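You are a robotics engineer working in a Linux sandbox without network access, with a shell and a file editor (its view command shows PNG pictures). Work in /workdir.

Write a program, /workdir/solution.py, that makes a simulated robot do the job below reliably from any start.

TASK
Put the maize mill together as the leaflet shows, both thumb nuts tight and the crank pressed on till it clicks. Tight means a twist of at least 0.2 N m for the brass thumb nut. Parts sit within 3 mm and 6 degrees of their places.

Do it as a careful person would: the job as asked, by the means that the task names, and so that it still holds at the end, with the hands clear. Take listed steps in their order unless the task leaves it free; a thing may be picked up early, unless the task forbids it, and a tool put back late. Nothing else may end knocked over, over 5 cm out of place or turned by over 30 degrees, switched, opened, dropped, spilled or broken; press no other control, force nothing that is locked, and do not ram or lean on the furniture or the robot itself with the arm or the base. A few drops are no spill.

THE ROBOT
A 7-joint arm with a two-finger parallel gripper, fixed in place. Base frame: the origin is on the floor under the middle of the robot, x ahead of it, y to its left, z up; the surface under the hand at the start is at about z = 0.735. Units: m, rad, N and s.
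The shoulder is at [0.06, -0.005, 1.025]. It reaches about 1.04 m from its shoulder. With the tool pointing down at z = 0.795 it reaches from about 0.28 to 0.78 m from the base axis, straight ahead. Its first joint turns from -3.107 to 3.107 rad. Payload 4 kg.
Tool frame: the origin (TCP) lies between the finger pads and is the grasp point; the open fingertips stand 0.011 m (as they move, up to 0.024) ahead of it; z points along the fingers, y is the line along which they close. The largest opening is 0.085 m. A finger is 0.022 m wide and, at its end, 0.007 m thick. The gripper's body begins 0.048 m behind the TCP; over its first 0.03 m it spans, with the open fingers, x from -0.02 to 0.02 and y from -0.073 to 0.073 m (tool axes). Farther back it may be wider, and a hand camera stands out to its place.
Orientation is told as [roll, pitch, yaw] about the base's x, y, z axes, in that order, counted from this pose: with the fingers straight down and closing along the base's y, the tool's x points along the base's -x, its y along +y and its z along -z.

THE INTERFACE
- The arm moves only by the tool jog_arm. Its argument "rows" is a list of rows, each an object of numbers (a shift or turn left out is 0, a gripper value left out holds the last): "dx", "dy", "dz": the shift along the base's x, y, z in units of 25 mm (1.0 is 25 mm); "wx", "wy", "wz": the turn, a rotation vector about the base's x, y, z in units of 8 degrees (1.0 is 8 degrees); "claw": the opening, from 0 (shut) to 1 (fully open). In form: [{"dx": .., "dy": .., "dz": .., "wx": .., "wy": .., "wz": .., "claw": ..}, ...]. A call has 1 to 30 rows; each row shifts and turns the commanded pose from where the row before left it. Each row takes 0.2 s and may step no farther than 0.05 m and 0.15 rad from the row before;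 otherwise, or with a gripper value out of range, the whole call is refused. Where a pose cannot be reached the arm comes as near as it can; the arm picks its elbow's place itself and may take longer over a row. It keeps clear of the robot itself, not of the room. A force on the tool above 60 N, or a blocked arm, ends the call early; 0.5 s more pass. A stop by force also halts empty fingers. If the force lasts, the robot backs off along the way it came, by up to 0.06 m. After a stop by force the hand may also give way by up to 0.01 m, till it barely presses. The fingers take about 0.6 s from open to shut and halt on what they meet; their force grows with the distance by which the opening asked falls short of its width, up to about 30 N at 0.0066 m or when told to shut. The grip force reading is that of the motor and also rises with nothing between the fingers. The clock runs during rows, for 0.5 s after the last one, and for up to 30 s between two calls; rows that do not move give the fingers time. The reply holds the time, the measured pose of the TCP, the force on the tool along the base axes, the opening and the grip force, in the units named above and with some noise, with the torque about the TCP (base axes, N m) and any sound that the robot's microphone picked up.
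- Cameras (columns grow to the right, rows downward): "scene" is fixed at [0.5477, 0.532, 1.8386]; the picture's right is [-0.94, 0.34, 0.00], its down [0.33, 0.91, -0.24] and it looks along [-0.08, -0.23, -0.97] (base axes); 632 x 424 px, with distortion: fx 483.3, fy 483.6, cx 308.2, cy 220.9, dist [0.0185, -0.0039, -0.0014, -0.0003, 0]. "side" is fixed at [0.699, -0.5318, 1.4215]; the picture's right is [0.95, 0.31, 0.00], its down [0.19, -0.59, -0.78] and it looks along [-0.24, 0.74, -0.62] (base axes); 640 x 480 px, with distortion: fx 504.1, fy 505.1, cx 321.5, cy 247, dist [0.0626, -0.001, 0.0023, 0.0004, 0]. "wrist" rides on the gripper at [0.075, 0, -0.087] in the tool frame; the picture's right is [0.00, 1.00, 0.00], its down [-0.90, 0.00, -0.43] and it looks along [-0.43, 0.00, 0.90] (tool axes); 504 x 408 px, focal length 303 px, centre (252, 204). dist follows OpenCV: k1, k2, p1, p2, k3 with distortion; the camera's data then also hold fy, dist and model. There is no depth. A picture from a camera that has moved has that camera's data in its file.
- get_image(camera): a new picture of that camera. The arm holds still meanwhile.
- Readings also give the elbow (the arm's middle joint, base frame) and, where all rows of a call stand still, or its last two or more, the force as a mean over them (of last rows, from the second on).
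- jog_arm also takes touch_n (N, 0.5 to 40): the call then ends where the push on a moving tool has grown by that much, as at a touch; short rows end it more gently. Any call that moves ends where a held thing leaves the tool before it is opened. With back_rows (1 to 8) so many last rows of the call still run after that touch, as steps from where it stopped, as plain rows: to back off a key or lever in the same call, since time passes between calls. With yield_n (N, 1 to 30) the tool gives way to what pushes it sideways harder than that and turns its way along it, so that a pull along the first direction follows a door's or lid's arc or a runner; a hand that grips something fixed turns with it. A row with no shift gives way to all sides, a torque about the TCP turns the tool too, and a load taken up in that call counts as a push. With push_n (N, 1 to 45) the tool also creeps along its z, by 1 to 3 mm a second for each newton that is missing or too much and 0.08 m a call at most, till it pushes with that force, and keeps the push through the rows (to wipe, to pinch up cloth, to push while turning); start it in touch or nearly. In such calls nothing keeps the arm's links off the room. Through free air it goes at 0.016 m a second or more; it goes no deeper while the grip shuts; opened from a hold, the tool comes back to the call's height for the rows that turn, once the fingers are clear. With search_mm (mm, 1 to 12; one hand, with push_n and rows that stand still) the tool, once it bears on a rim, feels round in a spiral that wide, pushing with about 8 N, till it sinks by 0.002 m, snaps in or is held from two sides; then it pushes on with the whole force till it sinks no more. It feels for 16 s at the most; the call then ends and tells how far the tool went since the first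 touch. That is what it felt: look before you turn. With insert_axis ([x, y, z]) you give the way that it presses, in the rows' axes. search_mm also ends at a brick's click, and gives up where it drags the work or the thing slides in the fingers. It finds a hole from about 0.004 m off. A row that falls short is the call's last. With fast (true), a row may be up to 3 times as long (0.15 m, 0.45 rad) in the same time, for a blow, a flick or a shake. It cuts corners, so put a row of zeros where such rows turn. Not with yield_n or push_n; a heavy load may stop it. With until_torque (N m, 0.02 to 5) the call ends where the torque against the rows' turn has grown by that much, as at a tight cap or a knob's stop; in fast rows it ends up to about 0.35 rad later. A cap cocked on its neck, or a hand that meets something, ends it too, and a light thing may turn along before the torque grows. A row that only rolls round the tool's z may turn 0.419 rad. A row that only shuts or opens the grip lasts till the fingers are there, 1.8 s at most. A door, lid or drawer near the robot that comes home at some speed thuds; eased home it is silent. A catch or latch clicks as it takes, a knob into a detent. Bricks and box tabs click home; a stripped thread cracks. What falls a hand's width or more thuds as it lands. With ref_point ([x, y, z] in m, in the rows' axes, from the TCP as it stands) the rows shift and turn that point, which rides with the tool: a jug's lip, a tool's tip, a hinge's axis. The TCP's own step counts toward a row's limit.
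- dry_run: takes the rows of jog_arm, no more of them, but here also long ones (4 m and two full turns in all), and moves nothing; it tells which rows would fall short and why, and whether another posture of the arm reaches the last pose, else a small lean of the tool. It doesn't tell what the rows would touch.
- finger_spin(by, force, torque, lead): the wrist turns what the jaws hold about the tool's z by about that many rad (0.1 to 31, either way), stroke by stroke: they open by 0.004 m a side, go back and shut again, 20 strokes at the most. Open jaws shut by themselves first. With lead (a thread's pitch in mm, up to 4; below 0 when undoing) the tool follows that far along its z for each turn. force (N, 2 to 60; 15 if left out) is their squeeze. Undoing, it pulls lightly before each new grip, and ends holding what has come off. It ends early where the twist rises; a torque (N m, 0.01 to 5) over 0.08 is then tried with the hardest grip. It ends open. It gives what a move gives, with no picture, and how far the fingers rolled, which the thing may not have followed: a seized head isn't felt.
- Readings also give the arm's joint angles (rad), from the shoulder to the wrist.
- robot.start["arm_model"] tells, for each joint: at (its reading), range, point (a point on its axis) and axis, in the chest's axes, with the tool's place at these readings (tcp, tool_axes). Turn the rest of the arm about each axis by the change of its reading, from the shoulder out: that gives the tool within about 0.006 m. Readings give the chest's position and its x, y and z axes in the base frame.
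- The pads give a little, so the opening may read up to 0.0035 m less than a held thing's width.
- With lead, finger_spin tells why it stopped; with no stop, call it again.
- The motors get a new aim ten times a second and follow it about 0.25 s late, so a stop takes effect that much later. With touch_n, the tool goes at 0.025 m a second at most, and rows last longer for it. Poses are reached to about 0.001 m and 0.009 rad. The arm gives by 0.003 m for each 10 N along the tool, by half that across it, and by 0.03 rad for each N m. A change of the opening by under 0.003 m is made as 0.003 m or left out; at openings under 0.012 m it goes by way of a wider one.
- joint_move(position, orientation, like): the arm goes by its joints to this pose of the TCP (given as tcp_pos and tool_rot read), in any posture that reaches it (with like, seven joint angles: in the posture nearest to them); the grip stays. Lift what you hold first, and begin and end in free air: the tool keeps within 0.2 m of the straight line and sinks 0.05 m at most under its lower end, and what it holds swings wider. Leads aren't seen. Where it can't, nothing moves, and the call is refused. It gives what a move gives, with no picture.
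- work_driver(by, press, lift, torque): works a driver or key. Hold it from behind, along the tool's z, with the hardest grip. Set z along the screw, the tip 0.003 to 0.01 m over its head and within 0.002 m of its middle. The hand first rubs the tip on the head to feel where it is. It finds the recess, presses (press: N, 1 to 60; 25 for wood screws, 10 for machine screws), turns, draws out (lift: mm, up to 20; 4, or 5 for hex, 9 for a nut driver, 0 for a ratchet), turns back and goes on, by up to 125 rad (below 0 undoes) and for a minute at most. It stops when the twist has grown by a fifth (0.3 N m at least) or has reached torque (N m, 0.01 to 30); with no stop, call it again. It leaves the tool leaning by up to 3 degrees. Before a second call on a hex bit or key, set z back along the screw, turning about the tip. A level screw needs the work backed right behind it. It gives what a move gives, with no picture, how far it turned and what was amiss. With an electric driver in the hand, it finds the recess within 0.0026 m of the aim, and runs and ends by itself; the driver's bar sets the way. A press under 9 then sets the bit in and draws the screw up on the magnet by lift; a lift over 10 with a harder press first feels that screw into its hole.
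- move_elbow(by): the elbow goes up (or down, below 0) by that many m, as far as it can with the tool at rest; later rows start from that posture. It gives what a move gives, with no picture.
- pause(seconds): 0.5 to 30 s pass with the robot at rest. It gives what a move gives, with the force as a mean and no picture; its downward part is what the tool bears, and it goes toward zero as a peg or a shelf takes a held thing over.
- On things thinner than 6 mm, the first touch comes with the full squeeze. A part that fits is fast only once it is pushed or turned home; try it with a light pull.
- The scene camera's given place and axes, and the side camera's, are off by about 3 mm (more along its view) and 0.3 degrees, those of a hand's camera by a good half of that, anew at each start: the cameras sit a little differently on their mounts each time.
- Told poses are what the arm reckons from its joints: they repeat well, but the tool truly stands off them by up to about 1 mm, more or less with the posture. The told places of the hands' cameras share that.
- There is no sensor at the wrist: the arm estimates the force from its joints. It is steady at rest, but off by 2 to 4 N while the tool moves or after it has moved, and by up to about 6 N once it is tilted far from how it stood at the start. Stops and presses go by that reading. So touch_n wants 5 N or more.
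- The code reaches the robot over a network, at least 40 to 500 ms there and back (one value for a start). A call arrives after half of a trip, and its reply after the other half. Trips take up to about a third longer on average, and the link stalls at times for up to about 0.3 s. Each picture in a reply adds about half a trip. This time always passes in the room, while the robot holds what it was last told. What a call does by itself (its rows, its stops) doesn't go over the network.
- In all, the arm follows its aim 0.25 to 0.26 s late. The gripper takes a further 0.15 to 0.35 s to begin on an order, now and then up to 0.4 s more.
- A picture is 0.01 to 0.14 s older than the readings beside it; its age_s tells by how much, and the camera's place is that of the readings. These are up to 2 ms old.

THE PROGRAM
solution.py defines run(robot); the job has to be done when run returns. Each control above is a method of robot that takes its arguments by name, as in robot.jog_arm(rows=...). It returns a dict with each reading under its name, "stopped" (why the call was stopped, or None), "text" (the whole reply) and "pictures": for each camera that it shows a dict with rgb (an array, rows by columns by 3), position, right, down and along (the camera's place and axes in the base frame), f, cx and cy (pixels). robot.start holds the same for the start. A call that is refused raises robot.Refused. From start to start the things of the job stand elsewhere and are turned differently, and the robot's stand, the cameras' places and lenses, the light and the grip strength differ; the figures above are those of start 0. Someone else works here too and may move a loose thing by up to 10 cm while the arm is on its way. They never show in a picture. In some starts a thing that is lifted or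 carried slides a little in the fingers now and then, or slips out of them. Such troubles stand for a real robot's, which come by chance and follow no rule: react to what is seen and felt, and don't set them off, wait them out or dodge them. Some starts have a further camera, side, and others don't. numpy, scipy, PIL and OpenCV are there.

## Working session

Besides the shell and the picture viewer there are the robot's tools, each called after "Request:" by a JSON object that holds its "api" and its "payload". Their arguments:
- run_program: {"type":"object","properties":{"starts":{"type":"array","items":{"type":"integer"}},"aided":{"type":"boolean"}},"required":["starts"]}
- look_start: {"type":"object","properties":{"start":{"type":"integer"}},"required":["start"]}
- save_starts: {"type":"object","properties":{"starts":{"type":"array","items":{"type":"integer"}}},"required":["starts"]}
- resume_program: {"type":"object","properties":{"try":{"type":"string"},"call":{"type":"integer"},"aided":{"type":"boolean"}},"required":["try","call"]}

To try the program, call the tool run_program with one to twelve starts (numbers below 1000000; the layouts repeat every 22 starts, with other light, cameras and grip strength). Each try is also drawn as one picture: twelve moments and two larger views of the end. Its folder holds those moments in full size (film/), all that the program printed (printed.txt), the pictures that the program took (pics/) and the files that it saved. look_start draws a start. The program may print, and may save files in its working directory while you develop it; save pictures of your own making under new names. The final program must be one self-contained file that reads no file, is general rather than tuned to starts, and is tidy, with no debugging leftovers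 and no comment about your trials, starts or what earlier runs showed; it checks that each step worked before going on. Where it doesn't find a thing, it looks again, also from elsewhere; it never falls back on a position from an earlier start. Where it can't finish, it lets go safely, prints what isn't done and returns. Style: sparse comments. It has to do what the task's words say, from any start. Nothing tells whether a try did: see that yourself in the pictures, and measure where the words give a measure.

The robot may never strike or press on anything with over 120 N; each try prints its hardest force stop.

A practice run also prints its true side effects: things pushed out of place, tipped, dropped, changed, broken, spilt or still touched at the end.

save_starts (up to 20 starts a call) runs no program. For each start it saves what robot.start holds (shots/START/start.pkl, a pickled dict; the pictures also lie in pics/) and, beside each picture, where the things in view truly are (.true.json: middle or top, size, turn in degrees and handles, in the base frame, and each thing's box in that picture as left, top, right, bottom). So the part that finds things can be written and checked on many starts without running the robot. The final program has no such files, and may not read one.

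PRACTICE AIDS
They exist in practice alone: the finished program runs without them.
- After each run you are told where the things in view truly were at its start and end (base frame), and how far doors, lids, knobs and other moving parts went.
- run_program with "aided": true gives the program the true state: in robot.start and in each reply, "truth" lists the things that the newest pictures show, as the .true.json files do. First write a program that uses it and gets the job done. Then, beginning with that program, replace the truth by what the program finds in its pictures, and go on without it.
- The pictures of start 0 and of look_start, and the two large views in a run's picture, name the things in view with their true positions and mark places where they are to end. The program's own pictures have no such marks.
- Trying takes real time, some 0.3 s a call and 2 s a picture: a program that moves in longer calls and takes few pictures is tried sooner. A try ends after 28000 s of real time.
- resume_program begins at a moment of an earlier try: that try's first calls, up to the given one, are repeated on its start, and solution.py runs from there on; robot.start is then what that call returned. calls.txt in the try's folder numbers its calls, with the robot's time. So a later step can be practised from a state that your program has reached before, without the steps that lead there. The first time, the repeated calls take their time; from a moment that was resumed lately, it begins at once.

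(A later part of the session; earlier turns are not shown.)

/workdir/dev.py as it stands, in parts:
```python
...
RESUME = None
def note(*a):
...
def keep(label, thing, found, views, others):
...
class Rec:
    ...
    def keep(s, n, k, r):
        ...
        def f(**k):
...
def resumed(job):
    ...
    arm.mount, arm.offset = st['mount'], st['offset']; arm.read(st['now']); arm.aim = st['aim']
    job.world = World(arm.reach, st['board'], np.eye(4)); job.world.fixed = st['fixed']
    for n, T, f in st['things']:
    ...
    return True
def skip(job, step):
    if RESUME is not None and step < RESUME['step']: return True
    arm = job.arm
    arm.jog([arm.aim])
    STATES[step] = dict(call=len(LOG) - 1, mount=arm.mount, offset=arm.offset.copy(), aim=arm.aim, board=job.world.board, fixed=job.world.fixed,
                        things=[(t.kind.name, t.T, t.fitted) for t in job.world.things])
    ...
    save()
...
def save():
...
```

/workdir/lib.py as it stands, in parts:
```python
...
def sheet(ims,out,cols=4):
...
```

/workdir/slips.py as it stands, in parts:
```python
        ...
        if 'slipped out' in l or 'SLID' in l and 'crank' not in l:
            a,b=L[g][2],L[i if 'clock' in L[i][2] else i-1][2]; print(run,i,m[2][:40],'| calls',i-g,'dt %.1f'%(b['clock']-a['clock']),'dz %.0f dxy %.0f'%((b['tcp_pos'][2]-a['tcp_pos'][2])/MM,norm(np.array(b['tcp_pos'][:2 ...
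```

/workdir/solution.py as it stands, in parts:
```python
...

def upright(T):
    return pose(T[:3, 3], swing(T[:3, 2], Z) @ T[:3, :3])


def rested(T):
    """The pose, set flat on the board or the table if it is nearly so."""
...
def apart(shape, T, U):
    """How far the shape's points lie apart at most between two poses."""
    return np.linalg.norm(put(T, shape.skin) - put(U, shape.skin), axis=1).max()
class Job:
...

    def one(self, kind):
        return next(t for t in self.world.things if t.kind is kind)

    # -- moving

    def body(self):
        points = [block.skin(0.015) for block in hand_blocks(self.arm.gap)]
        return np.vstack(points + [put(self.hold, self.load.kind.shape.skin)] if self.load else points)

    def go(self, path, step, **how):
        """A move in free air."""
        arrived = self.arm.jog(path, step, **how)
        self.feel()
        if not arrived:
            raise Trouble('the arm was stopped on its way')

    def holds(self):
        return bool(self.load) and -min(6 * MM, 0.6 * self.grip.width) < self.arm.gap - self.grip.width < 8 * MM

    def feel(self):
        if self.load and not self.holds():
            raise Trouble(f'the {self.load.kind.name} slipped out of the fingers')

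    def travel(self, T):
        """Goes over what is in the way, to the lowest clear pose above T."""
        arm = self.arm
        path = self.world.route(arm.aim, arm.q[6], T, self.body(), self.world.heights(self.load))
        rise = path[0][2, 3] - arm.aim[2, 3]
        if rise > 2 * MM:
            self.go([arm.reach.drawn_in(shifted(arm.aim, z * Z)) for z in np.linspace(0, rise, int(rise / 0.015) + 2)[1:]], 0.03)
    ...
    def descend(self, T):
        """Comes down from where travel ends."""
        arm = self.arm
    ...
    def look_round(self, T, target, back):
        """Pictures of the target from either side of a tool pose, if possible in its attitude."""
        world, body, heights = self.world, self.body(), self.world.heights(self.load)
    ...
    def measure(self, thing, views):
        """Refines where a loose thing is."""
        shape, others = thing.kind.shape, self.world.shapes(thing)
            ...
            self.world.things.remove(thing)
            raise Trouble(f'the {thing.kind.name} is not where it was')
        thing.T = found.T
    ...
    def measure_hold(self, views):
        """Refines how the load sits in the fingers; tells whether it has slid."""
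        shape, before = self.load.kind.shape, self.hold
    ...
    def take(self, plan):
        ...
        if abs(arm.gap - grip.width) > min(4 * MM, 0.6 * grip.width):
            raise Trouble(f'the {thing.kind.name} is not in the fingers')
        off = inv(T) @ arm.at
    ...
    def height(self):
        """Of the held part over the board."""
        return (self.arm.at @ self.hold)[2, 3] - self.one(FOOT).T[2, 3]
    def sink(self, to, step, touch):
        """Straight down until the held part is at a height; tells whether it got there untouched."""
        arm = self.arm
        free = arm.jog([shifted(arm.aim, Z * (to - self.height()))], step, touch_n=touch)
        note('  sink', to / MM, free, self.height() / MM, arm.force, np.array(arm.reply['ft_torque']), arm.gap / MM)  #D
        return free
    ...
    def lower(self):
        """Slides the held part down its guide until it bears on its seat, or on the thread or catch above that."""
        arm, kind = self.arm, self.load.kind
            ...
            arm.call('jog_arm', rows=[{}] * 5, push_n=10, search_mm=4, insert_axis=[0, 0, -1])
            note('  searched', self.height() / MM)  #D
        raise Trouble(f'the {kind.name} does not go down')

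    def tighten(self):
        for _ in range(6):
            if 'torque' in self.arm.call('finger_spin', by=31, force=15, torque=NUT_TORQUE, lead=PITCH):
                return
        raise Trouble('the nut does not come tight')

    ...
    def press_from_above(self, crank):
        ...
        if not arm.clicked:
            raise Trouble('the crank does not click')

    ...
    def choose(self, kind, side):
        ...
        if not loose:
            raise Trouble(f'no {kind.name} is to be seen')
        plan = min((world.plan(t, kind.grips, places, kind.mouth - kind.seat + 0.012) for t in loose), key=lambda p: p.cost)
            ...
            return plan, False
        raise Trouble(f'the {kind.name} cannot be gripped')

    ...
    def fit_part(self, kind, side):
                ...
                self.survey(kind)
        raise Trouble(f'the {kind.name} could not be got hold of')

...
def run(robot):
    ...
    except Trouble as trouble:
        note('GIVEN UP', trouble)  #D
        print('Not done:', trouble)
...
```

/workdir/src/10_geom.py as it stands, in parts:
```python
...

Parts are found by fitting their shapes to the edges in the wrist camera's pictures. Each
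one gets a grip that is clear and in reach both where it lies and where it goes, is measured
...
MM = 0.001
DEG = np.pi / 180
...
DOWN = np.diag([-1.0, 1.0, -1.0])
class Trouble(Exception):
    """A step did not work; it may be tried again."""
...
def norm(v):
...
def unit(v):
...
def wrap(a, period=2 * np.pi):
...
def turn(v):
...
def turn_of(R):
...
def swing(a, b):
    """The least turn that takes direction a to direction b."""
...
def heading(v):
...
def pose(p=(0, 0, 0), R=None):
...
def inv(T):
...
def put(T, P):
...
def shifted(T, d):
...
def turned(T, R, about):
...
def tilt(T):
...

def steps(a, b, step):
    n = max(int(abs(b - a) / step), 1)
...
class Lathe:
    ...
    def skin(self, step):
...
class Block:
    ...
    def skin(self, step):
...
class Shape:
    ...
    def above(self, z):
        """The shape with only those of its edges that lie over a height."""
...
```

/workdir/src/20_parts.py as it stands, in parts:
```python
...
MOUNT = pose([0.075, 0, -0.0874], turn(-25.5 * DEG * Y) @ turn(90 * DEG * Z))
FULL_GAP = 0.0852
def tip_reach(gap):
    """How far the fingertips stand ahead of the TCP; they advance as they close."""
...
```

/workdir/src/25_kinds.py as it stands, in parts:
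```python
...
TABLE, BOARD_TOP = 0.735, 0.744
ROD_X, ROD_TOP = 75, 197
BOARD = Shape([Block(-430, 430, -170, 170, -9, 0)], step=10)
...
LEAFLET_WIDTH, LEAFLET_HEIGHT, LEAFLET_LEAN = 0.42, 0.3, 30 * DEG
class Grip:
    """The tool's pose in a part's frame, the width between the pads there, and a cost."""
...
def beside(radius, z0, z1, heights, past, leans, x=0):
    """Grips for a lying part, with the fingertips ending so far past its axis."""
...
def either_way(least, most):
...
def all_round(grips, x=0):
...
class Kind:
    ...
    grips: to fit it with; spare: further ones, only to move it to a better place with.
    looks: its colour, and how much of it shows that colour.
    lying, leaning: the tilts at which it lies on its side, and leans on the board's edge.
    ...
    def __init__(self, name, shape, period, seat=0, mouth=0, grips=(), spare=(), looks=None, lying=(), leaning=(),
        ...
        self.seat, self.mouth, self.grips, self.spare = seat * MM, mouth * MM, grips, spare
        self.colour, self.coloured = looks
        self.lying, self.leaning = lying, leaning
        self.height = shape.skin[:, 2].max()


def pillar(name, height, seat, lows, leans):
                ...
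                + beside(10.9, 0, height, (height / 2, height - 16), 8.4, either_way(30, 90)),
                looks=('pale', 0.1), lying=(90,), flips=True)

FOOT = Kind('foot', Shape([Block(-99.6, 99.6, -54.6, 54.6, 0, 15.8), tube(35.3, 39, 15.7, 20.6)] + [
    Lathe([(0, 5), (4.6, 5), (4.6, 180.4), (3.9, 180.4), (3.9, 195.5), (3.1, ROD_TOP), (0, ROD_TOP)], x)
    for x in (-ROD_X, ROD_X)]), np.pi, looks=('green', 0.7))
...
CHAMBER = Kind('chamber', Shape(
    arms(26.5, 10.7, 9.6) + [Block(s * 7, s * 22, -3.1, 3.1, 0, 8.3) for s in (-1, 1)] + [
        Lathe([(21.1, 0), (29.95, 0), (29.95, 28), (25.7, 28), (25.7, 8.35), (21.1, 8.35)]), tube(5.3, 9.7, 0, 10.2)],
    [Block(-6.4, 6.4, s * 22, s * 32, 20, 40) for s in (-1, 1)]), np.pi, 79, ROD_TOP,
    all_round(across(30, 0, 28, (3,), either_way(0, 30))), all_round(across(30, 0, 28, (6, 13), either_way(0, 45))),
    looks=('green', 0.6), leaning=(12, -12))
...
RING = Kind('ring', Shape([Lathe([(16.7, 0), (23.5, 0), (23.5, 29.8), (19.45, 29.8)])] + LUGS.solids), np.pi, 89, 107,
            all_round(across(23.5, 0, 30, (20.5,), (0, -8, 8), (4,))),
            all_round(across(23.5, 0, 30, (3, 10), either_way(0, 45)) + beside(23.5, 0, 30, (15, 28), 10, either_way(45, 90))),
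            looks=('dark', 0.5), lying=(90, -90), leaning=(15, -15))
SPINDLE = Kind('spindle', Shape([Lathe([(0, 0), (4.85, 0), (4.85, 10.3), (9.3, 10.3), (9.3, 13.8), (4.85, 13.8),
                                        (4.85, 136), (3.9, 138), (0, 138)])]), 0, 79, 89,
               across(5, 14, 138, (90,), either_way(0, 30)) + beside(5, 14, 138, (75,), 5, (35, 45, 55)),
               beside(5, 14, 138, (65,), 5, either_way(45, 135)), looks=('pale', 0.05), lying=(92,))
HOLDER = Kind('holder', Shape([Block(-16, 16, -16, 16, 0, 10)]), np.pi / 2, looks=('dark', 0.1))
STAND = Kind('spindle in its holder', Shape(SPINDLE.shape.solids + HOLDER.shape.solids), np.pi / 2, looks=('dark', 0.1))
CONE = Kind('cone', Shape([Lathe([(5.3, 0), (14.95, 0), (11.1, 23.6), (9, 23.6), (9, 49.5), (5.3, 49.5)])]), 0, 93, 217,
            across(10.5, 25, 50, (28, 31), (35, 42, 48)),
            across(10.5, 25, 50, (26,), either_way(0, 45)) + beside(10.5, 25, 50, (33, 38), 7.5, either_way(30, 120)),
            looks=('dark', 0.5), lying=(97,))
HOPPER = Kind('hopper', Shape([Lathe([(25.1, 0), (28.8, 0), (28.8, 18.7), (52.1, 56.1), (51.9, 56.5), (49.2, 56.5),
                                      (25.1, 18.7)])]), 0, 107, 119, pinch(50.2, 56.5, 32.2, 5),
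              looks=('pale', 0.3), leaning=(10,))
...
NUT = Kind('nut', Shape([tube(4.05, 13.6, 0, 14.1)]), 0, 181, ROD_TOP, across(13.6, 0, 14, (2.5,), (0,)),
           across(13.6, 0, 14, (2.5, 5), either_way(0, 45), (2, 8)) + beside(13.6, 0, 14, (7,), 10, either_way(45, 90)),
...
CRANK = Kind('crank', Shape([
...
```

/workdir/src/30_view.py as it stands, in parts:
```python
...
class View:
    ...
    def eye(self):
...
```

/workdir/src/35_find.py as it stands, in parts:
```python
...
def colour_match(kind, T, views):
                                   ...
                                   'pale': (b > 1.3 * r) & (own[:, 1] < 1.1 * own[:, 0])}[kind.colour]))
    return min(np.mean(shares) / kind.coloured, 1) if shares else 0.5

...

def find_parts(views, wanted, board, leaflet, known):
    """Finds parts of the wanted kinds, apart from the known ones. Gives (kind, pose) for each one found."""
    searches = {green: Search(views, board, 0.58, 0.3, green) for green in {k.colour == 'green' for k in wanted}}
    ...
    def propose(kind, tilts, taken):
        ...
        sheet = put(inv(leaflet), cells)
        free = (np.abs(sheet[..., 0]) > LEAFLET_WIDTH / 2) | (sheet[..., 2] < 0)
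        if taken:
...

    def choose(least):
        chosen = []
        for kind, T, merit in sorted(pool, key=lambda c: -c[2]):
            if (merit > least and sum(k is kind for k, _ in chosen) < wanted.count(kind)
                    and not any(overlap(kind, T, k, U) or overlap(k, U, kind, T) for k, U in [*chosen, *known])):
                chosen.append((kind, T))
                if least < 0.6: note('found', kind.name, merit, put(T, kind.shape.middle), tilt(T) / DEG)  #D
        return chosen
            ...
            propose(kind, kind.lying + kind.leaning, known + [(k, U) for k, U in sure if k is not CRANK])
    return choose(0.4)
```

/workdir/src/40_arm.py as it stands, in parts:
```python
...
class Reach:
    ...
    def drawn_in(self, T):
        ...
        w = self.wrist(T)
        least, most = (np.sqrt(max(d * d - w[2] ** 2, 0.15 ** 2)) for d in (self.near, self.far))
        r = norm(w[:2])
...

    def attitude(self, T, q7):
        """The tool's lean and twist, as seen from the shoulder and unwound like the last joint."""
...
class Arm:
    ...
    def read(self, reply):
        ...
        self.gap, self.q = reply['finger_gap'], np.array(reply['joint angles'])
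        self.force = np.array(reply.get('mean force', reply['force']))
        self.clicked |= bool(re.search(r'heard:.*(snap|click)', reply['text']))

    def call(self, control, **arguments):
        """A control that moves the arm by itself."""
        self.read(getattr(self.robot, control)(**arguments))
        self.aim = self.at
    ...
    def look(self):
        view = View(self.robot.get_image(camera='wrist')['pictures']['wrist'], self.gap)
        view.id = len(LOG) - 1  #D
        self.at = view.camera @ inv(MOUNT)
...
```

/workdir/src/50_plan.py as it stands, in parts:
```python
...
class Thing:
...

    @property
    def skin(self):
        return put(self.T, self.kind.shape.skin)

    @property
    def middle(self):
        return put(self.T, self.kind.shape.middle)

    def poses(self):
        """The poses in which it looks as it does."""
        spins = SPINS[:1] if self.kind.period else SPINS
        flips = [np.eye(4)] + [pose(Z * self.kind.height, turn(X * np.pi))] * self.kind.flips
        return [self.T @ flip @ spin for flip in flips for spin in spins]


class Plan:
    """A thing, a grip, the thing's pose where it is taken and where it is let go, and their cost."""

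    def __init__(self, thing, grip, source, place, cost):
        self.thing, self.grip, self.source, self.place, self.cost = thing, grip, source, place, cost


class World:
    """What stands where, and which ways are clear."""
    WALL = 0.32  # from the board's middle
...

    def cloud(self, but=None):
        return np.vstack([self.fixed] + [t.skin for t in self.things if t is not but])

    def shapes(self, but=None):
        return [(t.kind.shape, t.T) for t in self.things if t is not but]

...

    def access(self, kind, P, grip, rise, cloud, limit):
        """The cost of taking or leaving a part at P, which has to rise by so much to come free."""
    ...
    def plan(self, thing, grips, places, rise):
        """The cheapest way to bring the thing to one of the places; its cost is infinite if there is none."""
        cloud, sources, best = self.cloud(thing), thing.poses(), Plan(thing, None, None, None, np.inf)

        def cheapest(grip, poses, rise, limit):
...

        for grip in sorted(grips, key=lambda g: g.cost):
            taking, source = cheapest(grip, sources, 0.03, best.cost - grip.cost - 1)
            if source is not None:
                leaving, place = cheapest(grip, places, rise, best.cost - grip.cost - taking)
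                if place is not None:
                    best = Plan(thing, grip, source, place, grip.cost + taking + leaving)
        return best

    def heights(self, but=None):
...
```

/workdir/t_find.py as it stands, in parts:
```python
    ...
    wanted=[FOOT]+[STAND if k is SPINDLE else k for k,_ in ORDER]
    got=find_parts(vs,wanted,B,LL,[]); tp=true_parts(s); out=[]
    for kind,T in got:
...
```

```bash
cd /workdir && python - <<'E'
import re
def sub(f,a,b,n=1):
    s=open(f).read(); assert s.count(a)>=1,(f,a); open(f,'w').write(s.replace(a,b) if n==0 else s.replace(a,b,n))
K='src/25_kinds.py'
sub(K,"    looks: its colour, and how much of it shows that colour.","    looks: its colour, and how much of it shows that colour (standing, then lying if that differs).")
sub(K,"self.colour, self.coloured = looks","self.colour, *self.coloured = looks")
sub(K,"looks=('pale', 0.1), lying=(90,), flips=True)","looks=('pale', 0.1, 0.5), lying=(90,), flips=True)")
sub(K,"np.pi / 2, looks=('dark', 0.1))\nCONE","np.pi / 2, looks=('dark', 0.05))\nCONE")
sub(K,"        self.height = shape.skin[:, 2].max()\n","        self.flip = pose(Z * shape.skin[:, 2].max(), turn(X * np.pi))\n")
F='src/35_find.py'
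sub(F,"np.mean(shares) / kind.coloured, 1)","np.mean(shares) / kind.coloured[0 if abs(T[2, 2]) > 0.5 else -1], 1)")
sub(F,'''def find_parts(views, wanted, board, leaflet, known):
    """Finds parts of the wanted kinds, apart from the known ones. Gives (kind, pose) for each one found."""''',
'''def find_parts(views, wanted, board, leaflet, known, least):
    """Finds parts of the wanted kinds, apart from the known ones. Gives (kind, pose) for those of enough merit."""''')
sub(F,"free = (np.abs(sheet[..., 0]) > LEAFLET_WIDTH / 2) | (sheet[..., 2] < 0)","free = (np.abs(sheet[..., 0]) > LEAFLET_WIDTH / 2 + 0.01) | (sheet[..., 2] < -0.005)")
sub(F,"def choose(least):","def choose(enough):")
sub(F,"if (merit > least and sum","if (merit > enough and sum")
sub(F,"if least < 0.6: note","if enough < 0.6: note")
sub(F,"return choose(0.4)","return choose(least)")
A='src/40_arm.py'
sub(A,"for d in (self.near, self.far))","for d in (self.near + MM, self.far - MM))")
sub(A,'''        self.force = np.array(reply.get('mean force', reply['force']))
        self.clicked |= bool(re.search(r'heard:.*(snap|click)', reply['text']))
''','''        self.force = np.array(reply.get('mean force', reply['force']))
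        self.listen(reply)

    def listen(self, reply):
        self.clicked |= bool(re.search(r'heard:.*(snap|click)', reply['text']))
''')
sub(A,'''        view = View(self.robot.get_image(camera='wrist')['pictures']['wrist'], self.gap)
''','''        reply = self.robot.get_image(camera='wrist')
        self.listen(reply)
        view = View(reply['pictures']['wrist'], self.gap)
''')
P='src/50_plan.py'
sub(P,'''    def poses(self):
        """The poses in which it looks as it does."""
        spins = SPINS[:1] if self.kind.period else SPINS
        flips = [np.eye(4)] + [pose(Z * self.kind.height, turn(X * np.pi))] * self.kind.flips
        return [self.T @ flip @ spin for flip in flips for spin in spins]


class Plan:
    """A thing, a grip, the thing's pose where it is taken and where it is let go, and their cost."""

    def __init__(self, thing, grip, source, place, cost):
        self.thing, self.grip, self.source, self.place, self.cost = thing, grip, source, place, cost
''','''    @property
    def loose(self):
        return not self.fitted and self.kind not in (FOOT, HOLDER)

    def poses(self):
        """The poses in which it looks as it does."""
        spins = SPINS[:1] if self.kind.period else SPINS
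        return [self.T @ flip @ spin for flip in [np.eye(4)] + [self.kind.flip] * self.kind.flips for spin in spins]

    def nearest(self, T):
        """Of the poses that look like T, the one nearest to its own."""
        if self.kind.flips and T[:3, 2] @ self.T[:3, 2] < 0:
            T = T @ self.kind.flip
        spin = heading(T[:3, :3].T @ self.T[:3, 0])
        return T @ pose(R=turn(Z * (spin - wrap(spin, self.kind.period) if self.kind.period else spin)))


class Move:
    """A thing, a grip, the thing's pose where it is taken and where it is let go, and their cost."""

    def __init__(self, thing, grip, source, place, cost):
        self.thing, self.grip, self.source, self.place, self.cost = thing, grip, source, place, cost
        self.final = False
''')
sub(P,'''    def cloud(self, but=None):''','''    def one(self, kind):
        for thing in self.things:
            if thing.kind is kind:
                return thing
        raise Trouble(f'no {kind.name} is to be seen')

    def missing(self):
        kinds = [FOOT] + [kind for kind, _ in ORDER]
        for thing in self.things:
            if thing.kind in kinds:
                kinds.remove(thing.kind)
        return kinds

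    def update(self, thing, T):
        """Gives the thing a new pose; what is fitted to the foot goes along with it."""
        change = thing.nearest(T) @ inv(thing.T)
        for t in self.things:
            if t is thing or thing.kind is FOOT and t.fitted:
                t.T = change @ t.T

    def seat(self, kind, side):
        return upright(self.one(FOOT).T) @ pose([side * ROD_X * MM, 0, kind.seat])

    def over_seat(self, kind, side, within):
        """The part of this kind that is at or above its seat, if there is one."""
        seat = self.seat(kind, side)
        return next((t for t in self.things if t.kind is kind and norm((t.T - seat)[:2, 3]) < within), None)

    def cloud(self, but=None):''')
sub(P,'''        """The cheapest way to bring the thing to one of the places; its cost is infinite if there is none."""
        cloud, sources, best = self.cloud(thing), thing.poses(), Plan(thing, None, None, None, np.inf)
''','''        """The cheapest move that brings the thing to one of the places, if there is any."""
        cloud, sources, best, least = self.cloud(thing), thing.poses(), None, np.inf
''')
sub(P,'''        for grip in sorted(grips, key=lambda g: g.cost):
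            taking, source = cheapest(grip, sources, 0.03, best.cost - grip.cost - 1)
            if source is not None:
                leaving, place = cheapest(grip, places, rise, best.cost - grip.cost - taking)
                if place is not None:
                    best = Plan(thing, grip, source, place, grip.cost + taking + leaving)
        return best
''','''        for grip in sorted(grips, key=lambda g: g.cost) if places else ():
            taking, source = cheapest(grip, sources, 0.03, least - grip.cost - 1)
            if source is not None:
                leaving, place = cheapest(grip, places, rise, least - grip.cost - taking)
                if place is not None:
                    least = grip.cost + taking + leaving
                    best = Move(thing, grip, source, place, least)
        return best

    def roomy_spots(self, thing):
        """The points on the board with the most room round them."""
        cloud = self.cloud(thing)
        spots = put(self.board, [(u, v, 0) for u in np.arange(-0.36, 0.37, 0.02) for v in np.arange(-0.13, 0.1, 0.02)])
        spots[:, 2] = BOARD_TOP
        low, tall = (cKDTree(cloud[cloud[:, 2] > BOARD_TOP + z, :2]).query(spots[:, :2])[0] for z in (0.003, 0.1))
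        merit = (np.minimum(np.minimum(low, tall - 0.05), thing.kind.shape.radius + 0.05)
                 - 0.25 * np.abs(np.hypot(*(spots - self.reach.shoulder).T[:2]) - 0.5))
        best = []
        for _ in range(3):
            best.append(spots[merit.argmax()])
            merit[np.linalg.norm(spots - best[-1], axis=1) < 0.08] = -1
        return best

    def roomy_places(self, thing, lying):
        """Where it can stand, or else lie with its top towards the robot."""
        kind, cloud, places = thing.kind, self.cloud(thing), []
        if kind is SPINDLE and not lying:
            return [self.one(HOLDER).T @ S for S in SPINS]
        for spot in self.roomy_spots(thing):
            inward = heading(self.reach.shoulder - spot)
            turns = [turn(Z * (inward + (a + 90 * np.sign(angle)) * DEG)) @ turn(angle * DEG * X) @ S[:3, :3]
                     for a in (-45, 0, 45) for angle in kind.lying for S in SPINS[:1 if kind.period else None:6]]
            places += [shifted(resting(kind.shape, R), spot) for R in (turns if lying else [S[:3, :3] for S in SPINS[::2]])]
        near = cKDTree(cloud[cloud[:, 2] > BOARD_TOP + 0.003, :2])
        return [P for P in places if off_board(self.board, put(P, kind.shape.skin)).max() < 0
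                and near.query(put(P, kind.shape.skin)[:, :2])[0].min() > 0.015]

    def shift(self, thing, lying):
        return self.plan(thing, [*thing.kind.grips, *thing.kind.spare], self.roomy_places(thing, lying), 0.02)

    def moves(self, thing, seat, detours=(False, True)):
        """The moves that bring the thing to its seat: directly, stood up elsewhere first, or laid down before that."""
        kind, was = thing.kind, thing.T
        move = self.plan(thing, kind.grips, [seat @ S for S in SPINS[::12 if kind.period else 1]],
                         kind.mouth - kind.seat + 0.012)
        if move:
            move.final = True
            return [move]
        for n, lying in enumerate(detours):
            move = self.shift(thing, lying)
            if move:
                thing.T = move.place
                rest = self.moves(thing, seat, detours[:n])
                thing.T = was
                if rest:
                    return [move, *rest]
        return []

    def next_move(self, things, seat):
        """For the handiest of these things, or for a loose one that is in its way."""
        ways = [way for way in (self.moves(thing, seat) for thing in things) if way]
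        if ways:
            return min(ways, key=lambda way: sum(move.cost for move in way))[0]
        for thing in things:
            bare = copy.copy(self)
            bare.things = [t for t in self.things if t is thing or not t.loose]
            way = bare.moves(thing, seat)
            ends = [(way[0].source, way[0].grip), (way[-1].place, way[-1].grip)] if way else []
            for other in [t for t in self.things if t not in bare.things]:
                if any(self.access(thing.kind, P, grip, 0.03, other.skin) == np.inf for P, grip in ends):
                    move = self.shift(other, False) or self.shift(other, True)
                    if move:
                        return move
        return None
''')
sub(P,"def access(self, kind, P, grip, rise, cloud, limit):","def access(self, kind, P, grip, rise, cloud, limit=np.inf):")
G='src/10_geom.py'
sub(G,'''def steps(a, b, step):''','''def upright(T):
    return pose(T[:3, 3], swing(T[:3, 2], Z) @ T[:3, :3])


def steps(a, b, step):''')
E
cat > src/60_job.py <<'E'


# ---------------------------------------------------------------- the job

NUT_TORQUE, PITCH = 0.3, 1.25  # N m, mm
CRANK_TOP, CRANK_PUSHES = 0.0177, (20, 27, 35, 42)
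# What each part slides into or onto, and how closely it has to follow that rather than the mill's axis.
GUIDES = {RING: (CHAMBER, 0.4), SPINDLE: (CHAMBER, 1), CONE: (SPINDLE, 1), HOPPER: (RING, 0.4), CRANK: (SPINDLE, 1)}
# Rows of pictures over the board: the row's y, the tool's lean and twist, each picture's x.
SURVEYS = [[(-0.035, 0, -90, np.linspace(-0.36, 0.36, 5)), (0.04, 25, -90, np.linspace(0.36, -0.36, 5))],
           [(-0.13, -10, 90, np.linspace(-0.45, 0.45, 6)), (0.03, 0, 90, np.linspace(0.4, -0.4, 4))]]


def apart(shape, T, U):
    """How far the shape's points lie apart at most between two poses."""
    return np.linalg.norm(put(T, shape.skin) - put(U, shape.skin), axis=1).max()


class Job:
    def __init__(self, robot):
        self.robot, self.arm = robot, Arm(robot)
        self.world = self.lens = None
        self.load = self.grip = self.hold = None  # the thing in the fingers, its grip, its pose in the tool's frame
        self.todo = list(ORDER)

    # -- moving

    def body(self):
        points = [block.skin(0.015) for block in hand_blocks(self.arm.gap)]
        return np.vstack(points + [put(self.hold, self.load.kind.shape.skin)] if self.load else points)

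    def holds(self):
        return bool(self.load) and -min(6 * MM, 0.6 * self.grip.width) < self.arm.gap - self.grip.width < 8 * MM

    def feel(self):
        if self.load and not self.holds():
            raise Trouble(f'the {self.load.kind.name} slipped out of the fingers')

    def go(self, path, step, **how):
        """A move in free air."""
        arrived = self.arm.jog(path, step, **how)
        self.feel()
        if not arrived:
            raise Trouble('the arm was stopped on its way')

    def travel(self, T):
        """Goes over what is in the way, to the lowest clear pose above T."""
        arm = self.arm
        path = self.world.route(arm.aim, arm.q[6], T, self.body(), self.world.heights(self.load))
        rise = path[0][2, 3] - arm.aim[2, 3]
        if rise > 2 * MM:
            self.go([arm.reach.drawn_in(shifted(arm.aim, z * Z)) for z in np.linspace(0, rise, int(rise / 0.015) + 2)[1:]], 0.03)
        ways = unit(np.diff([U[:3, 3] for U in path], axis=0))
        for i in np.nonzero((ways[1:] * ways[:-1]).sum(1) < 0.7)[0][::-1]:
            path.insert(i + 1, path[i + 1])
        self.go(path, 0.03, rest=1)

    def descend(self, T):
        """Comes down from where travel ends."""
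        arm = self.arm
        drop = arm.aim[2, 3] - T[2, 3]
        self.go([arm.reach.drawn_in(shifted(T, z * Z)) for z in np.linspace(drop, 0, int(abs(drop) / 0.015) + 2)[1:]],
                0.02, touch_n=8)

    def let_go(self):
        arm = self.arm
        if self.load:
            self.load.T, self.load = arm.at @ self.hold, None
        arm.open(max(self.grip.opening, arm.gap))
        arm.jog([backed(arm.aim)], 0.008)
        self.grip = None

    def stand_clear(self):
        """Rises over what is near, and opens an empty hand."""
        self.travel(self.arm.aim)
        if not self.load:
            self.arm.open(FULL_GAP)

    # -- looking

    def loaded(self, views):
        return [v.holding(self.load.kind.shape, self.hold) for v in views] if self.load else views

    def sweep(self, board, rows):
        arm, views = self.arm, []
        for v, lean, twist, stations in rows:
            for u in stations:
                T = board @ pose([u, v, 0.255], turn(lean * DEG * X) @ turn(twist * DEG * Z) @ DOWN)
                if self.world:
                    self.travel(T)
                else:
                    arm.jog(arm.reach.between(arm.aim, arm.q[6], arm.reach.drawn_in(T))[1:], 0.05, rest=1)
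                views.append(arm.look())
        return self.loaded(views)

    def begin(self):
        arm = self.arm
        scene = View(self.robot.start['pictures']['scene'])
        arm.open(FULL_GAP)
        views = arm.calibrate(self.sweep(find_board([scene]), SURVEYS[0]))
        board = fit(BOARD, find_board(views + [scene]), views, [10, 10, 2, 0.1, 0.1, 2], reaches=(8, 5, 3, 2, 1.3, 1)).T
        self.world, self.lens = World(arm.reach, board, find_leaflet(views + [scene], board)), views[0]
        self.survey(views)

    def survey(self, views=()):
        """Looks the table over, from further places too if anything is missing or in doubt."""
        views = views or self.sweep(self.world.board, SURVEYS[0])
        self.take_stock(views, 0.55)
        if self.world.missing():
            self.take_stock(views + self.sweep(self.world.board, SURVEYS[1]), 0.4)

    def still_there(self, thing, views):
        return fit(thing.kind.shape, thing.T, views, [2, 2, 1, 2, 2, 2], self.world.shapes(thing, self.load), (3, 1.5))

    def take_stock(self, views, least):
        """Forgets the things that are no longer seen where they were, and looks for what is missing."""
        world = self.world
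        holders = [t for t in world.things if t.kind is HOLDER]
        if SPINDLE in world.missing():
            world.things += [Thing(SPINDLE, t.T) for t in holders]
        for thing in [t for t in world.things if not t.fitted and t.kind is not HOLDER and t is not self.load]:
            keep('stock', thing, self.still_there(thing, views), views, world.shapes(thing))  #D
            if self.still_there(thing, views).score > 0.5:
                continue
            if thing.kind is FOOT:
                for _, T in find_parts(views, [FOOT], world.board, world.leaflet, [], 0.4):
                    world.update(thing, T)
            else:
                world.things.remove(thing)
        wanted = [STAND if kind is SPINDLE and not holders else kind for kind in world.missing()]
        known = [(t.kind, t.T) for t in world.things if t is not self.load]
        for kind, T in find_parts(views, wanted, world.board, world.leaflet, known, least):
            T = by_lugs(T, views) if kind is RING else T
            world.things += [Thing(k, T) for k in ((SPINDLE, HOLDER) if kind is STAND else (kind,))]

    def look_round(self, T, target, back):
        """Pictures of the target from either side of a tool pose, if possible in its attitude."""
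        world, body, heights = self.world, self.body(), self.world.heights(self.load)
        plumb = pose(target, swing(T[:3, 2], -Z) @ T[:3, :3])
        views = []
        for U, more in ((T, 0), (plumb, 0.03), (world.reach.facing(target), 0.05)):
            for y in (-0.045, 0.045):
                spot = world.cleared(U @ pose([0, y, -back - more]), body, heights)
                lens = self.lens.from_camera(spot @ MOUNT, spot)
                if len(views) < 2 and lens.within(lens.project(target), 30) and world.reach.strain(spot) < np.inf:
                    self.travel(spot)
                    views.append(self.arm.look())
        return views

    def measure(self, thing, views, wide):
        """Refines where a loose thing is."""
        world = self.world
        found = locate(thing.kind, thing.T, views, world.board, world.shapes(thing), wide)
        keep('measure', thing, found, views, world.shapes(thing))  #D
        scores = [s for s in found.scores if not np.isnan(s)]
        if not scores or np.mean(scores) < 0.42 or scores[-1] < 0.3:
            world.things.remove(thing)
            raise Trouble(f'the {thing.kind.name} is not where it was')
        world.update(thing, by_lugs(found.T, views) if wide and thing.kind is RING else found.T)

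    def glance(self, views):
        """Checks that the things in these views are still where they were."""
        for thing in [t for t in self.world.things if t.loose or t.kind is FOOT]:
            found = self.still_there(thing, views)
            if found.count > 80 and found.score < 0.25:
                raise Trouble(f'the {thing.kind.name} has moved')

    def measure_hold(self, views):
        """Refines how the load sits in the fingers; tells whether it has slid."""
        shape, before = self.load.kind.shape, self.hold
        views = [v.in_tool_frame() for v in views]
        tcp, down = put(inv(before), 0 * X), unit(-self.arm.at[2, :3] * [1, 0, 1])
        firm = [0.3, 0.3, 0.3, 0.2, 0.15, 0.5]
        still = fit(shape, before, views[-1:], firm, about=tcp)
        starts = [turned(shifted(before, down * d * MM), turn(Y * a * DEG), 0 * X)
                  for d in np.arange(-6, 25, 3) for a in (-8, 0, 8)]
        frame = np.c_[np.cross(Y, down), Y, down]
        slid = max((fit(shape, before, views[-1:], [1, 0.4, 8, 0.5, 5, 1], (), (5, 3, 2, 1.3, 1), tcp, frame, U)
                    for U in starts), key=lambda f: f.score - 2 * apart(shape, f.T, before))
        keep('still', Thing(self.load.kind, before), still, views[-1:], [])  #D
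        keep(' slid', Thing(self.load.kind, before), slid, views[-1:], [])  #D
        if still.count > 40 and max(still.score, slid.score) < 0.28:
            raise Trouble(f'the {self.load.kind.name} is not seen in the fingers')
        moved = slid.score > still.score + 0.08
        if moved:
            scores = [fit(shape, T, views, [0] * 6, reaches=(1,)).scores for T in (before, slid.T)]
            views = [v for v, old, new in zip(views, *scores) if new >= old]
            note('SLID', self.load.kind.name, len(views), self.arm.gap / MM)  #D
        found = fit(shape, slid.T if moved else before, views, firm, about=tcp)
        keep('hold', Thing(self.load.kind, before), found, views, [])  #D
        self.hold = found.T
        return moved

    def measure_mill(self, kind, views):
        """Refines where the foot or a part on it is."""
        world, thing = self.world, self.world.one(kind)
        loose = [2, 2, 0.4, 0.05, 0.05, 1] if kind is FOOT else [1, 1, 0.5, 1, 1, 1]
        found = fit(kind.shape, upright(thing.T), self.loaded(views), loose, world.shapes(thing, self.load),
                    (4, 3, 2, 1.3, 1), about=0 * X)
        keep('mill', thing, found, self.loaded(views), world.shapes(thing, self.load))  #D
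        if found.score > 0.4:
            world.update(thing, found.T)
        elif kind is FOOT and found.count > 80:
            raise Trouble('the mill has moved')

    def inspect(self, thing, side, least):
        """Looks for the part at and above its seat; tells whether it is seen and whether it sits well."""
        world, kind = self.world, thing.kind
        views = [self.arm.look()]
        self.stand_clear()
        views += self.look_round(self.arm.aim, put(world.seat(kind, side), kind.shape.middle), 0.02)
        world.things.remove(thing)
        self.measure_mill(FOOT, views)
        seat = max((world.seat(kind, side) @ S for S in SPINS[::12]), key=lambda T: T[:3, 0] @ thing.T[:3, 0])
        shape = kind.shape.above(49) if kind is CONE else kind.shape
        fits = []
        for rise in np.arange(0, kind.mouth - kind.seat + 0.003, 0.005):
            if not fits or fits[0].score < 0.55:
                fits.append(fit(shape, shifted(seat, rise * Z), views, [2, 2, 3, 2, 2, 3], world.shapes(),
                                (4, 3, 2, 1.3, 1), about=0 * X))
        found = max(fits, key=lambda f: f.score + 0.08 * (f is fits[0]))
        keep('seat', Thing(kind, seat), found, views, world.shapes())  #D
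        off = inv(seat) @ found.T
        note('SEATED', kind.name, found.score, off[:3, 3] / MM, turn_of(off[:3, :3]) / DEG)  #D
        if found.score < least:
            return False, False
        sits = norm(off[:2, 3]) < 2.4 * MM and off[2, 3] < 2.5 * MM and norm(turn_of(off[:3, :3])) < 5 * DEG
        thing.T = shifted(found.T, -Z * off[2, 3] * sits)
        world.things.append(thing)
        return True, sits

    # -- handling

    def take(self, move):
        """Grips the thing, unless a close look shows that the move has to be planned anew."""
        arm, world, thing, grip = self.arm, self.world, move.thing, move.grip
        thing.T = move.source
        arm.open(FULL_GAP)
        views = self.look_round(thing.T @ grip.T, thing.middle, 0.07)
        self.measure(thing, views, True)
        self.glance(views)
        if (apart(thing.kind.shape, thing.T, move.source) > 5 * MM
                or world.access(thing.kind, thing.T, grip, 0.03, world.cloud(thing)) == np.inf):
            return False
        self.travel(backed(thing.T @ grip.T))
        arm.open(grip.opening)
        self.descend(backed(thing.T @ grip.T))
        arm.settle(backed(thing.T @ grip.T), within=MM)
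        self.measure(thing, views + [arm.look()], False)
        T, self.grip = thing.T @ grip.T, grip
        self.go([shifted(arm.aim, T[:3, 3] - arm.at[:3, 3])], 0.004, touch_n=7)
        arm.settle(pose(T[:3, 3], arm.at[:3, :3]))
        arm.open(0)
        note('gripped', thing.kind.name, arm.gap / MM, grip.width / MM, arm.reply['grasp_force'], arm.force)  #D
        if abs(arm.gap - grip.width) > min(4 * MM, 0.6 * grip.width):
            raise Trouble(f'the {thing.kind.name} is not in the fingers')
        off = inv(T) @ arm.at
        self.load, self.hold = thing, inv(grip.T @ pose(off[:3, 3] * [1, 0, 1], turn(turn_of(off[:3, :3]) * Y)))
        return True

    def lift(self):
        self.go([self.arm.reach.drawn_in(shifted(self.arm.aim, 0.02 * Z))], 0.004)
        self.measure_hold([self.arm.look()])

    def height(self):
        """Of the held part over the board."""
        return (self.arm.at @ self.hold)[2, 3] - self.world.one(FOOT).T[2, 3]

    def sink(self, to, step, touch):
        """Straight down until the held part is at a height; tells whether it got there untouched."""
        arm = self.arm
        free = arm.jog([shifted(arm.aim, Z * (to - self.height()))], step, touch_n=touch)
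        note('  sink', to / MM, free, self.height() / MM, arm.force, np.array(arm.reply['ft_torque']), arm.gap / MM)  #D
        return free

    def set_down(self, place):
        arm, thing = self.arm, self.load
        self.travel(shifted(place, 0.03 * Z) @ inv(self.hold))
        self.measure_hold([arm.look()])
        self.descend(shifted(place, 0.015 * Z) @ inv(self.hold))
        self.measure_hold([arm.look()])
        arm.settle(shifted(place, 0.006 * Z) @ inv(self.hold), within=MM)
        self.sink(place[2, 3] - BOARD_TOP - 0.006, MM, 5)
        self.let_go()
        thing.T = place

    def put_aside(self):
        """Sets the load on the board, gently even if it is not known how it sits in the fingers."""
        arm, world, thing = self.arm, self.world, self.load
        grip, cloud = Grip(inv(self.hold), self.grip.width, 0), world.cloud(thing)
        now = resting(thing.kind.shape, (arm.at @ self.hold)[:3, :3])
        places = world.roomy_places(thing, False) + world.roomy_places(thing, True)
        costs = [world.access(thing.kind, P, grip, 0.02, cloud) + 5 * tilt(P) for P in places]
        place = places[np.argmin(costs)] if min(costs, default=np.inf) < np.inf else shifted(now, world.roomy_spots(thing)[0])
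        self.travel(shifted(place, 0.04 * Z) @ inv(self.hold))
        self.sink(place[2, 3] - BOARD_TOP - 0.01, 2 * MM, 5)
        self.let_go()
        thing.T = place

    def line_up(self, place):
        """Brings the held part just over what guides it to its place."""
        arm, world, kind = self.arm, self.world, self.load.kind
        foot, (guide, share) = world.one(FOOT), GUIDES.get(kind, (FOOT, 0))
        place = inv(foot.T) @ place

        def over(height):
            T, U = shifted(upright(foot.T @ place), (kind.mouth - kind.seat + height) * Z), world.one(guide).T
            return shifted(T, -share * U[:3, :2] @ put(inv(U), T[:3, 3])[:2]) @ inv(self.hold)

        views = self.look_round(over(0.02), (over(0) @ self.hold)[:3, 3], 0.01)
        self.measure_mill(FOOT, views)
        self.travel(over(0.02))
        views.append(arm.look())
        self.measure_hold(views)
        self.descend(over(0.012))
        for _ in range(4):
            views.append(arm.look())
            slid = self.measure_hold(views[-2:])
            for support in dict.fromkeys((FOOT, guide)):
                self.measure_mill(support, views)
            arm.settle(over(0.012 if slid else 0.004), self.hold[:3, 3])
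            if not slid:
                return

    def lower(self):
        """Slides the held part down its guide until it bears on its seat, or on the thread or catch above that."""
        arm, kind = self.arm, self.load.kind
        stop = kind.mouth - 0.007 if kind in (NUT, CRANK) else kind.seat
        entered = kind.mouth - (0.02 if kind.mouth == ROD_TOP * MM else 0.006)
        for _ in range(3):
            for to, step in ((max(entered, stop + 0.003), 1.2 * MM), (stop + 0.005, 4 * MM), (kind.seat - 0.008, MM)):
                if self.height() > to + MM and not self.sink(to, step, 7):
                    break
            self.feel()
            if self.height() > stop + 2.5 * MM:
                self.measure_hold([arm.look()])
            if self.height() < stop + 2.5 * MM:
                return
            arm.call('jog_arm', rows=[{}] * 5, push_n=10, search_mm=4, insert_axis=[0, 0, -1])
            note('  searched', self.height() / MM)  #D
        raise Trouble(f'the {kind.name} does not go down')

    def tighten(self):
        for _ in range(6):
            if 'torque' in self.arm.call('finger_spin', by=31, force=15, torque=NUT_TORQUE, lead=PITCH):
                return
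        raise Trouble('the nut does not come tight')

    def unscrew(self):
        for _ in range(6):
            self.arm.call('finger_spin', by=-31, force=30, torque=3 * NUT_TORQUE, lead=-PITCH)
            if self.holds():
                return
        raise Trouble('the nut does not come off')

    def press_home(self, crank):
        """Presses on the crank's hub with shut fingers, harder and harder, until it clicks."""
        arm = self.arm
        self.travel(arm.aim)
        arm.open(0)
        T = pose(put(crank.T, CRANK_TOP * Z) + (tip_reach(0) + 0.008) * Z, upright(arm.aim @ pose(R=DOWN))[:3, :3] @ DOWN)
        self.travel(T)
        self.descend(T)
        arm.settle(T, within=MM)
        arm.jog([shifted(arm.aim, -0.016 * Z)], MM, touch_n=6)
        for force in CRANK_PUSHES:
            if not arm.clicked:
                arm.call('jog_arm', rows=[{}] * 6, push_n=force)
                note('  pressed', force, arm.at[2, 3] / MM, arm.clicked)  #D
        arm.jog([shifted(arm.aim, 0.03 * Z)], 3 * MM)
        if not arm.clicked:
            raise Trouble('the crank does not click')

    # -- the steps

    def choose(self, kind, side):
        world = self.world
        begun = world.over_seat(kind, side, 0.01)
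        things = [begun] if begun else [t for t in world.things if t.kind is kind and t.loose]
        if not things:
            raise Trouble(f'no {kind.name} is to be seen')
        move = world.next_move(things, world.seat(kind, side))
        if not move:
            for thing in things:
                self.measure(thing, self.look_round(world.reach.facing(thing.middle), thing.middle, 0.1), True)
            raise Trouble(f'the {kind.name} cannot be gripped')
        note('PLAN', move.thing.kind.name, side, move.final, move.cost, 'lean', 180 - tilt(move.source @ move.grip.T) / DEG, 'from', move.thing.middle, tilt(move.thing.T) / DEG, 'to', move.place[:3, 3], tilt(move.place) / DEG)  #D
        return move

    def attempt(self, kind, side):
        """One go at bringing a part of this kind to its seat, or nearer to that."""
        thing = self.world.over_seat(kind, side, 0.01)
        if not (thing and kind is CRANK):
            move = self.choose(kind, side)
            if not self.take(move):
                return
            if kind is NUT and move.thing is thing:
                self.unscrew()
            self.lift()
            if not move.final:
                return self.set_down(move.place)
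            thing = move.thing
            self.line_up(move.place)
            self.arm.clicked = False
            self.lower()
            if kind is NUT:
                self.tighten()
            self.let_go()
        if kind is CRANK:
            self.press_home(thing)
        elif not self.inspect(thing, side, 0.35)[1]:
            raise Trouble(f'the {kind.name} does not sit at its place')
        thing.fitted = True

    def recover(self, kind, side):
        """Finds out how things stand after a step that went wrong, and frees the hand."""
        if self.grip and not self.holds():
            self.let_go()
        thing = FOOT not in self.world.missing() and not self.load and self.world.over_seat(kind, side, 0.03)
        if thing:
            seen, sits = self.inspect(thing, side, 0.46)
            thing.fitted = sits and kind not in (NUT, CRANK)
            if seen:
                return
        self.stand_clear()
        self.survey()
        if self.load:
            self.put_aside()

    def fit_part(self, kind, side):
        fitted, troubles, shaken = sum(t.fitted for t in self.world.things), 0, False
        for _ in range(24):
            try:
                if shaken:
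                    self.recover(kind, side)
                else:
                    self.attempt(kind, side)
                shaken = False
            except (Trouble, self.robot.Refused) as trouble:
                note('TROUBLE', trouble)  #D
                troubles, shaken = troubles + 1, True
                if troubles > 5:
                    raise
            if sum(t.fitted for t in self.world.things) > fitted:
                return
        raise Trouble(f'the {kind.name} could not be got hold of')

    def work(self):
        if not resumed(self):  #D
            self.begin()
        while self.todo:
            if skip(self): continue  #D
            self.fit_part(*self.todo[0])
            self.todo.pop(0)

    def withdraw(self):
        """Leaves the hand empty and clear of everything."""
        try:
            if self.holds():
                self.put_aside()
        finally:
            if self.grip:
                self.let_go()
        if self.world:
            self.travel(shifted(self.arm.aim, 0.05 * Z))


def run(robot):
    job = Job(robot)
    for stage in (job.work, job.withdraw):
        try:
            stage()
        except (Trouble, robot.Refused) as trouble:
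            note('GIVEN UP', trouble)  #D
            print('Stopped:', trouble)
    if job.todo:
        print('Not fitted:', ', '.join(kind.name for kind, _ in job.todo))
E
python - <<'E'
def sub(f,a,b):
    s=open(f).read(); assert s.count(a)==1,(f,a); open(f,'w').write(s.replace(a,b))
sub('src/50_plan.py','''    def shapes(self, but=None):
        return [(t.kind.shape, t.T) for t in self.things if t is not but]''','''    def shapes(self, *but):
        return [(t.kind.shape, t.T) for t in self.things if t not in but]''')
sub('src/40_arm.py','''    def attitude(self, T, q7):''','''    def facing(self, point):
        """An easy pose of the tool at a point."""
        return pose(point, turn(Z * heading(point - self.shoulder)) @ turn(-15 * DEG * Y) @ DOWN)

    def attitude(self, T, q7):''')
sub('dev.py','''def skip(job, step):
    if RESUME is not None and step < RESUME['step']: return True
''','''def skip(job):
    step = len(ORDER) - len(job.todo)
    if RESUME is not None and step < RESUME['step']:
        job.todo.pop(0); return True
''')
sub('dev.py',"World(arm.reach, st['board'], np.eye(4))","World(arm.reach, st['board'], st.get('leaflet', st['board'] @ pose([0, .3, 0], turn(-X * .52))))")
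sub('dev.py',"board=job.world.board,","board=job.world.board, leaflet=job.world.leaflet,")
sub('t_find.py',"find_parts(vs,wanted,B,LL,[])","find_parts(vs,wanted,B,LL,[],.4)")
E
cat > t_way.py <<'E'
from st import *
def short(m): return f"{m.thing.kind.name}:{'FIT' if m.final else 'lay' if tilt(m.place)>1 else 'stand'} c{m.cost:.1f} l{180-tilt(m.source@m.grip.T)/DEG:.0f}/{180-tilt(m.place@m.grip.T)/DEG:.0f}"
def play(w,steps,verbose=True):
    out=[]
    for kind,side in steps:
        for k in range(6):
            ts=[t for t in w.things if t.kind is kind and t.loose]
            if not ts: out.append(kind.name+' MISSING'); break
            t0=time.time(); m=w.next_move(ts,w.seat(kind,side))
            if not m: out.append(f'{kind.name} NONE ({time.time()-t0:.0f}s)'); ts[0].T=w.seat(kind,side); ts[0].fitted=True; break
            if verbose or not m.final or m.cost>11: out.append(short(m)+f' {time.time()-t0:.0f}s')
            m.thing.T=m.place
            if m.final: m.thing.fitted=True; break
    return ' | '.join(out)
if __name__=='__main__':
  for a in sys.argv[1:]:
    run,step=a.split(':'); j=jobat('010_start'+run if run.isdigit() else run,int(step))
    print(a,play(j.world,ORDER[int(step):int(step)+1]),flush=True)
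E
python t_way.py 44:13 51:13 52:13 55:13 46:1 48:2 50:12 53:3
```

```text
44:13 crank:stand c12.0 l29/60 1s | crank:FIT c5.9 l0/2 0s
51:13 crank NONE (1s)
52:13 crank:stand c10.6 l33/60 1s | crank:FIT c6.0 l0/1 0s
55:13 crank:lay c9.5 l4/0 2s | crank:stand c8.1 l46/45 1s | crank:FIT c6.1 l0/3 0s
46:1 short pillar:lay c6.7 l11/15 3s | short pillar:stand c7.6 l30/60 2s | short pillar:FIT c6.0 l46/46 1s
48:2 short pillar:stand c4.5 l15/15 3s | short pillar:FIT c7.3 l46/46 1s
50:12 nut:stand c6.9 l4/0 3s | nut:FIT c6.7 l0/1 0s
53:3 chamber:stand c6.2 l41/45 3s | chamber:FIT c4.8 l0/0 1s
```

```bash
cd /workdir && python - <<'E'
from t_way import *
j=jobat('010_start51',13); w=j.world; t=w.one(CRANK); print(desc(j,t))
cloud=w.cloud(t)
ok=[(w.access(CRANK,t.T,g,.03,cloud),g) for g in [*CRANK.grips,*CRANK.spare]]
ok=sorted([o for o in ok if o[0]<np.inf],key=lambda o:o[0]); print(len(ok),[(round(c,1),round(180-tilt(t.T@g.T)/DEG)) for c,g in ok[:10]])
print(len(w.roomy_places(t,False)),len(w.roomy_places(t,True)),[put(inv(w.board),s)[:2].round(2) for s in w.roomy_spots(t)])
for lying in (False,True):
    m=w.shift(t,lying); print(lying,m and short(m))
    if m:
        was=t.T; t.T=m.place; print(desc(j,t)); print([short(x) for x in w.moves(t,w.seat(CRANK,0),(False,))]); t.T=was
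Image.fromarray(topview(j,600)).save('v/a.png')
E
```

```text
crank         mid [0.437 0.102 0.753] board uv [ 230. -149.] r 0.386 tilt 96 zaxis-vs-radial 157 xaxis-vs-radial -113
0 []
36 18 [array([ 0.32, -0.07]), array([-0.26, -0.09]), array([ 0.24, -0.03])]
False None
True None
```

View /workdir/v/a.png

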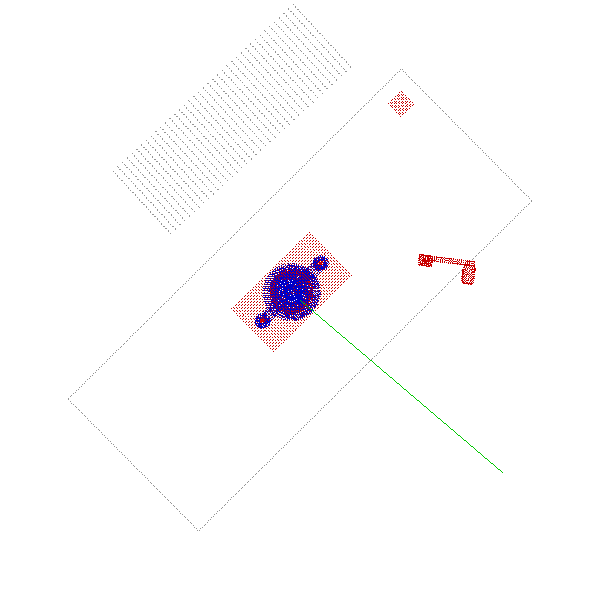

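```bash
cd /workdir && python - <<'E'
from t_way import *
j=jobat('010_start51',13); w=j.world; t=w.one(CRANK)
print('knob',put(t.T,np.array([[KNOB_X,0,13],[KNOB_X,0,37]])*MM),'hub',put(t.T,Z*.009), put(inv(w.board),put(t.T,np.array([[KNOB_X,0,13],[KNOB_X,0,37]])*MM)),'x tilt',np.arcsin(t.T[2,0])/DEG)
cloud=w.cloud(t)
for past in (8.9,7,5,3):
    gs=all_round(beside(11.4, 13, 37.6, (22, 28,34), past, either_way(30, 120), KNOB_X), KNOB_X)
    ok=[(w.access(CRANK,t.T,g,.03,cloud),g) for g in gs]
    ok=sorted([o for o in ok if o[0]<np.inf],key=lambda o:o[0]); print(past,len(ok),[(round(c,1),round(180-tilt(t.T@g.T)/DEG)) for c,g in ok[:10]])
from truth import *
print([(c,x) for k,c,x in true_parts(51) if k is CRANK])
E
```

```text
knob [[0.4399 0.0597 0.7496]
 [0.4162 0.0628 0.7472]] hub [0.4537 0.1399 0.7582] [[ 0.2617 -0.177   0.0076]
 [ 0.2428 -0.1916  0.0053]] x tilt -5.76032470057219
8.9 0 []
7 0 []
5 14 [(np.float64(2.3), 11), (np.float64(2.4), 11), (np.float64(2.6), 25), (np.float64(2.7), 25), (np.float64(2.9), 11), (np.float64(2.9), 22), (np.float64(3.0), 8), (np.float64(3.1), 31), (np.float64(3.1), 8), (np.float64(3.1), 8)]
3 24 [(np.float64(1.9), 11), (np.float64(1.9), 11), (np.float64(2.1), 25), (np.float64(2.3), 25), (np.float64(2.4), 22), (np.float64(2.4), 8), (np.float64(2.5), 22), (np.float64(2.5), 31), (np.float64(2.5), 31), (np.float64(2.5), 8)]
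[(array([0.438, 0.101, 0.753]), {'name': 'mill crank', 'centre': [0.438, 0.101, 0.753], 'size': [0.106, 0.026, 0.042], 'yaw': -97.0, 'tilt': 98, 'foot_top_z': [0.732, 0.773], 'box': [8, 288, 62, 321]})]
```

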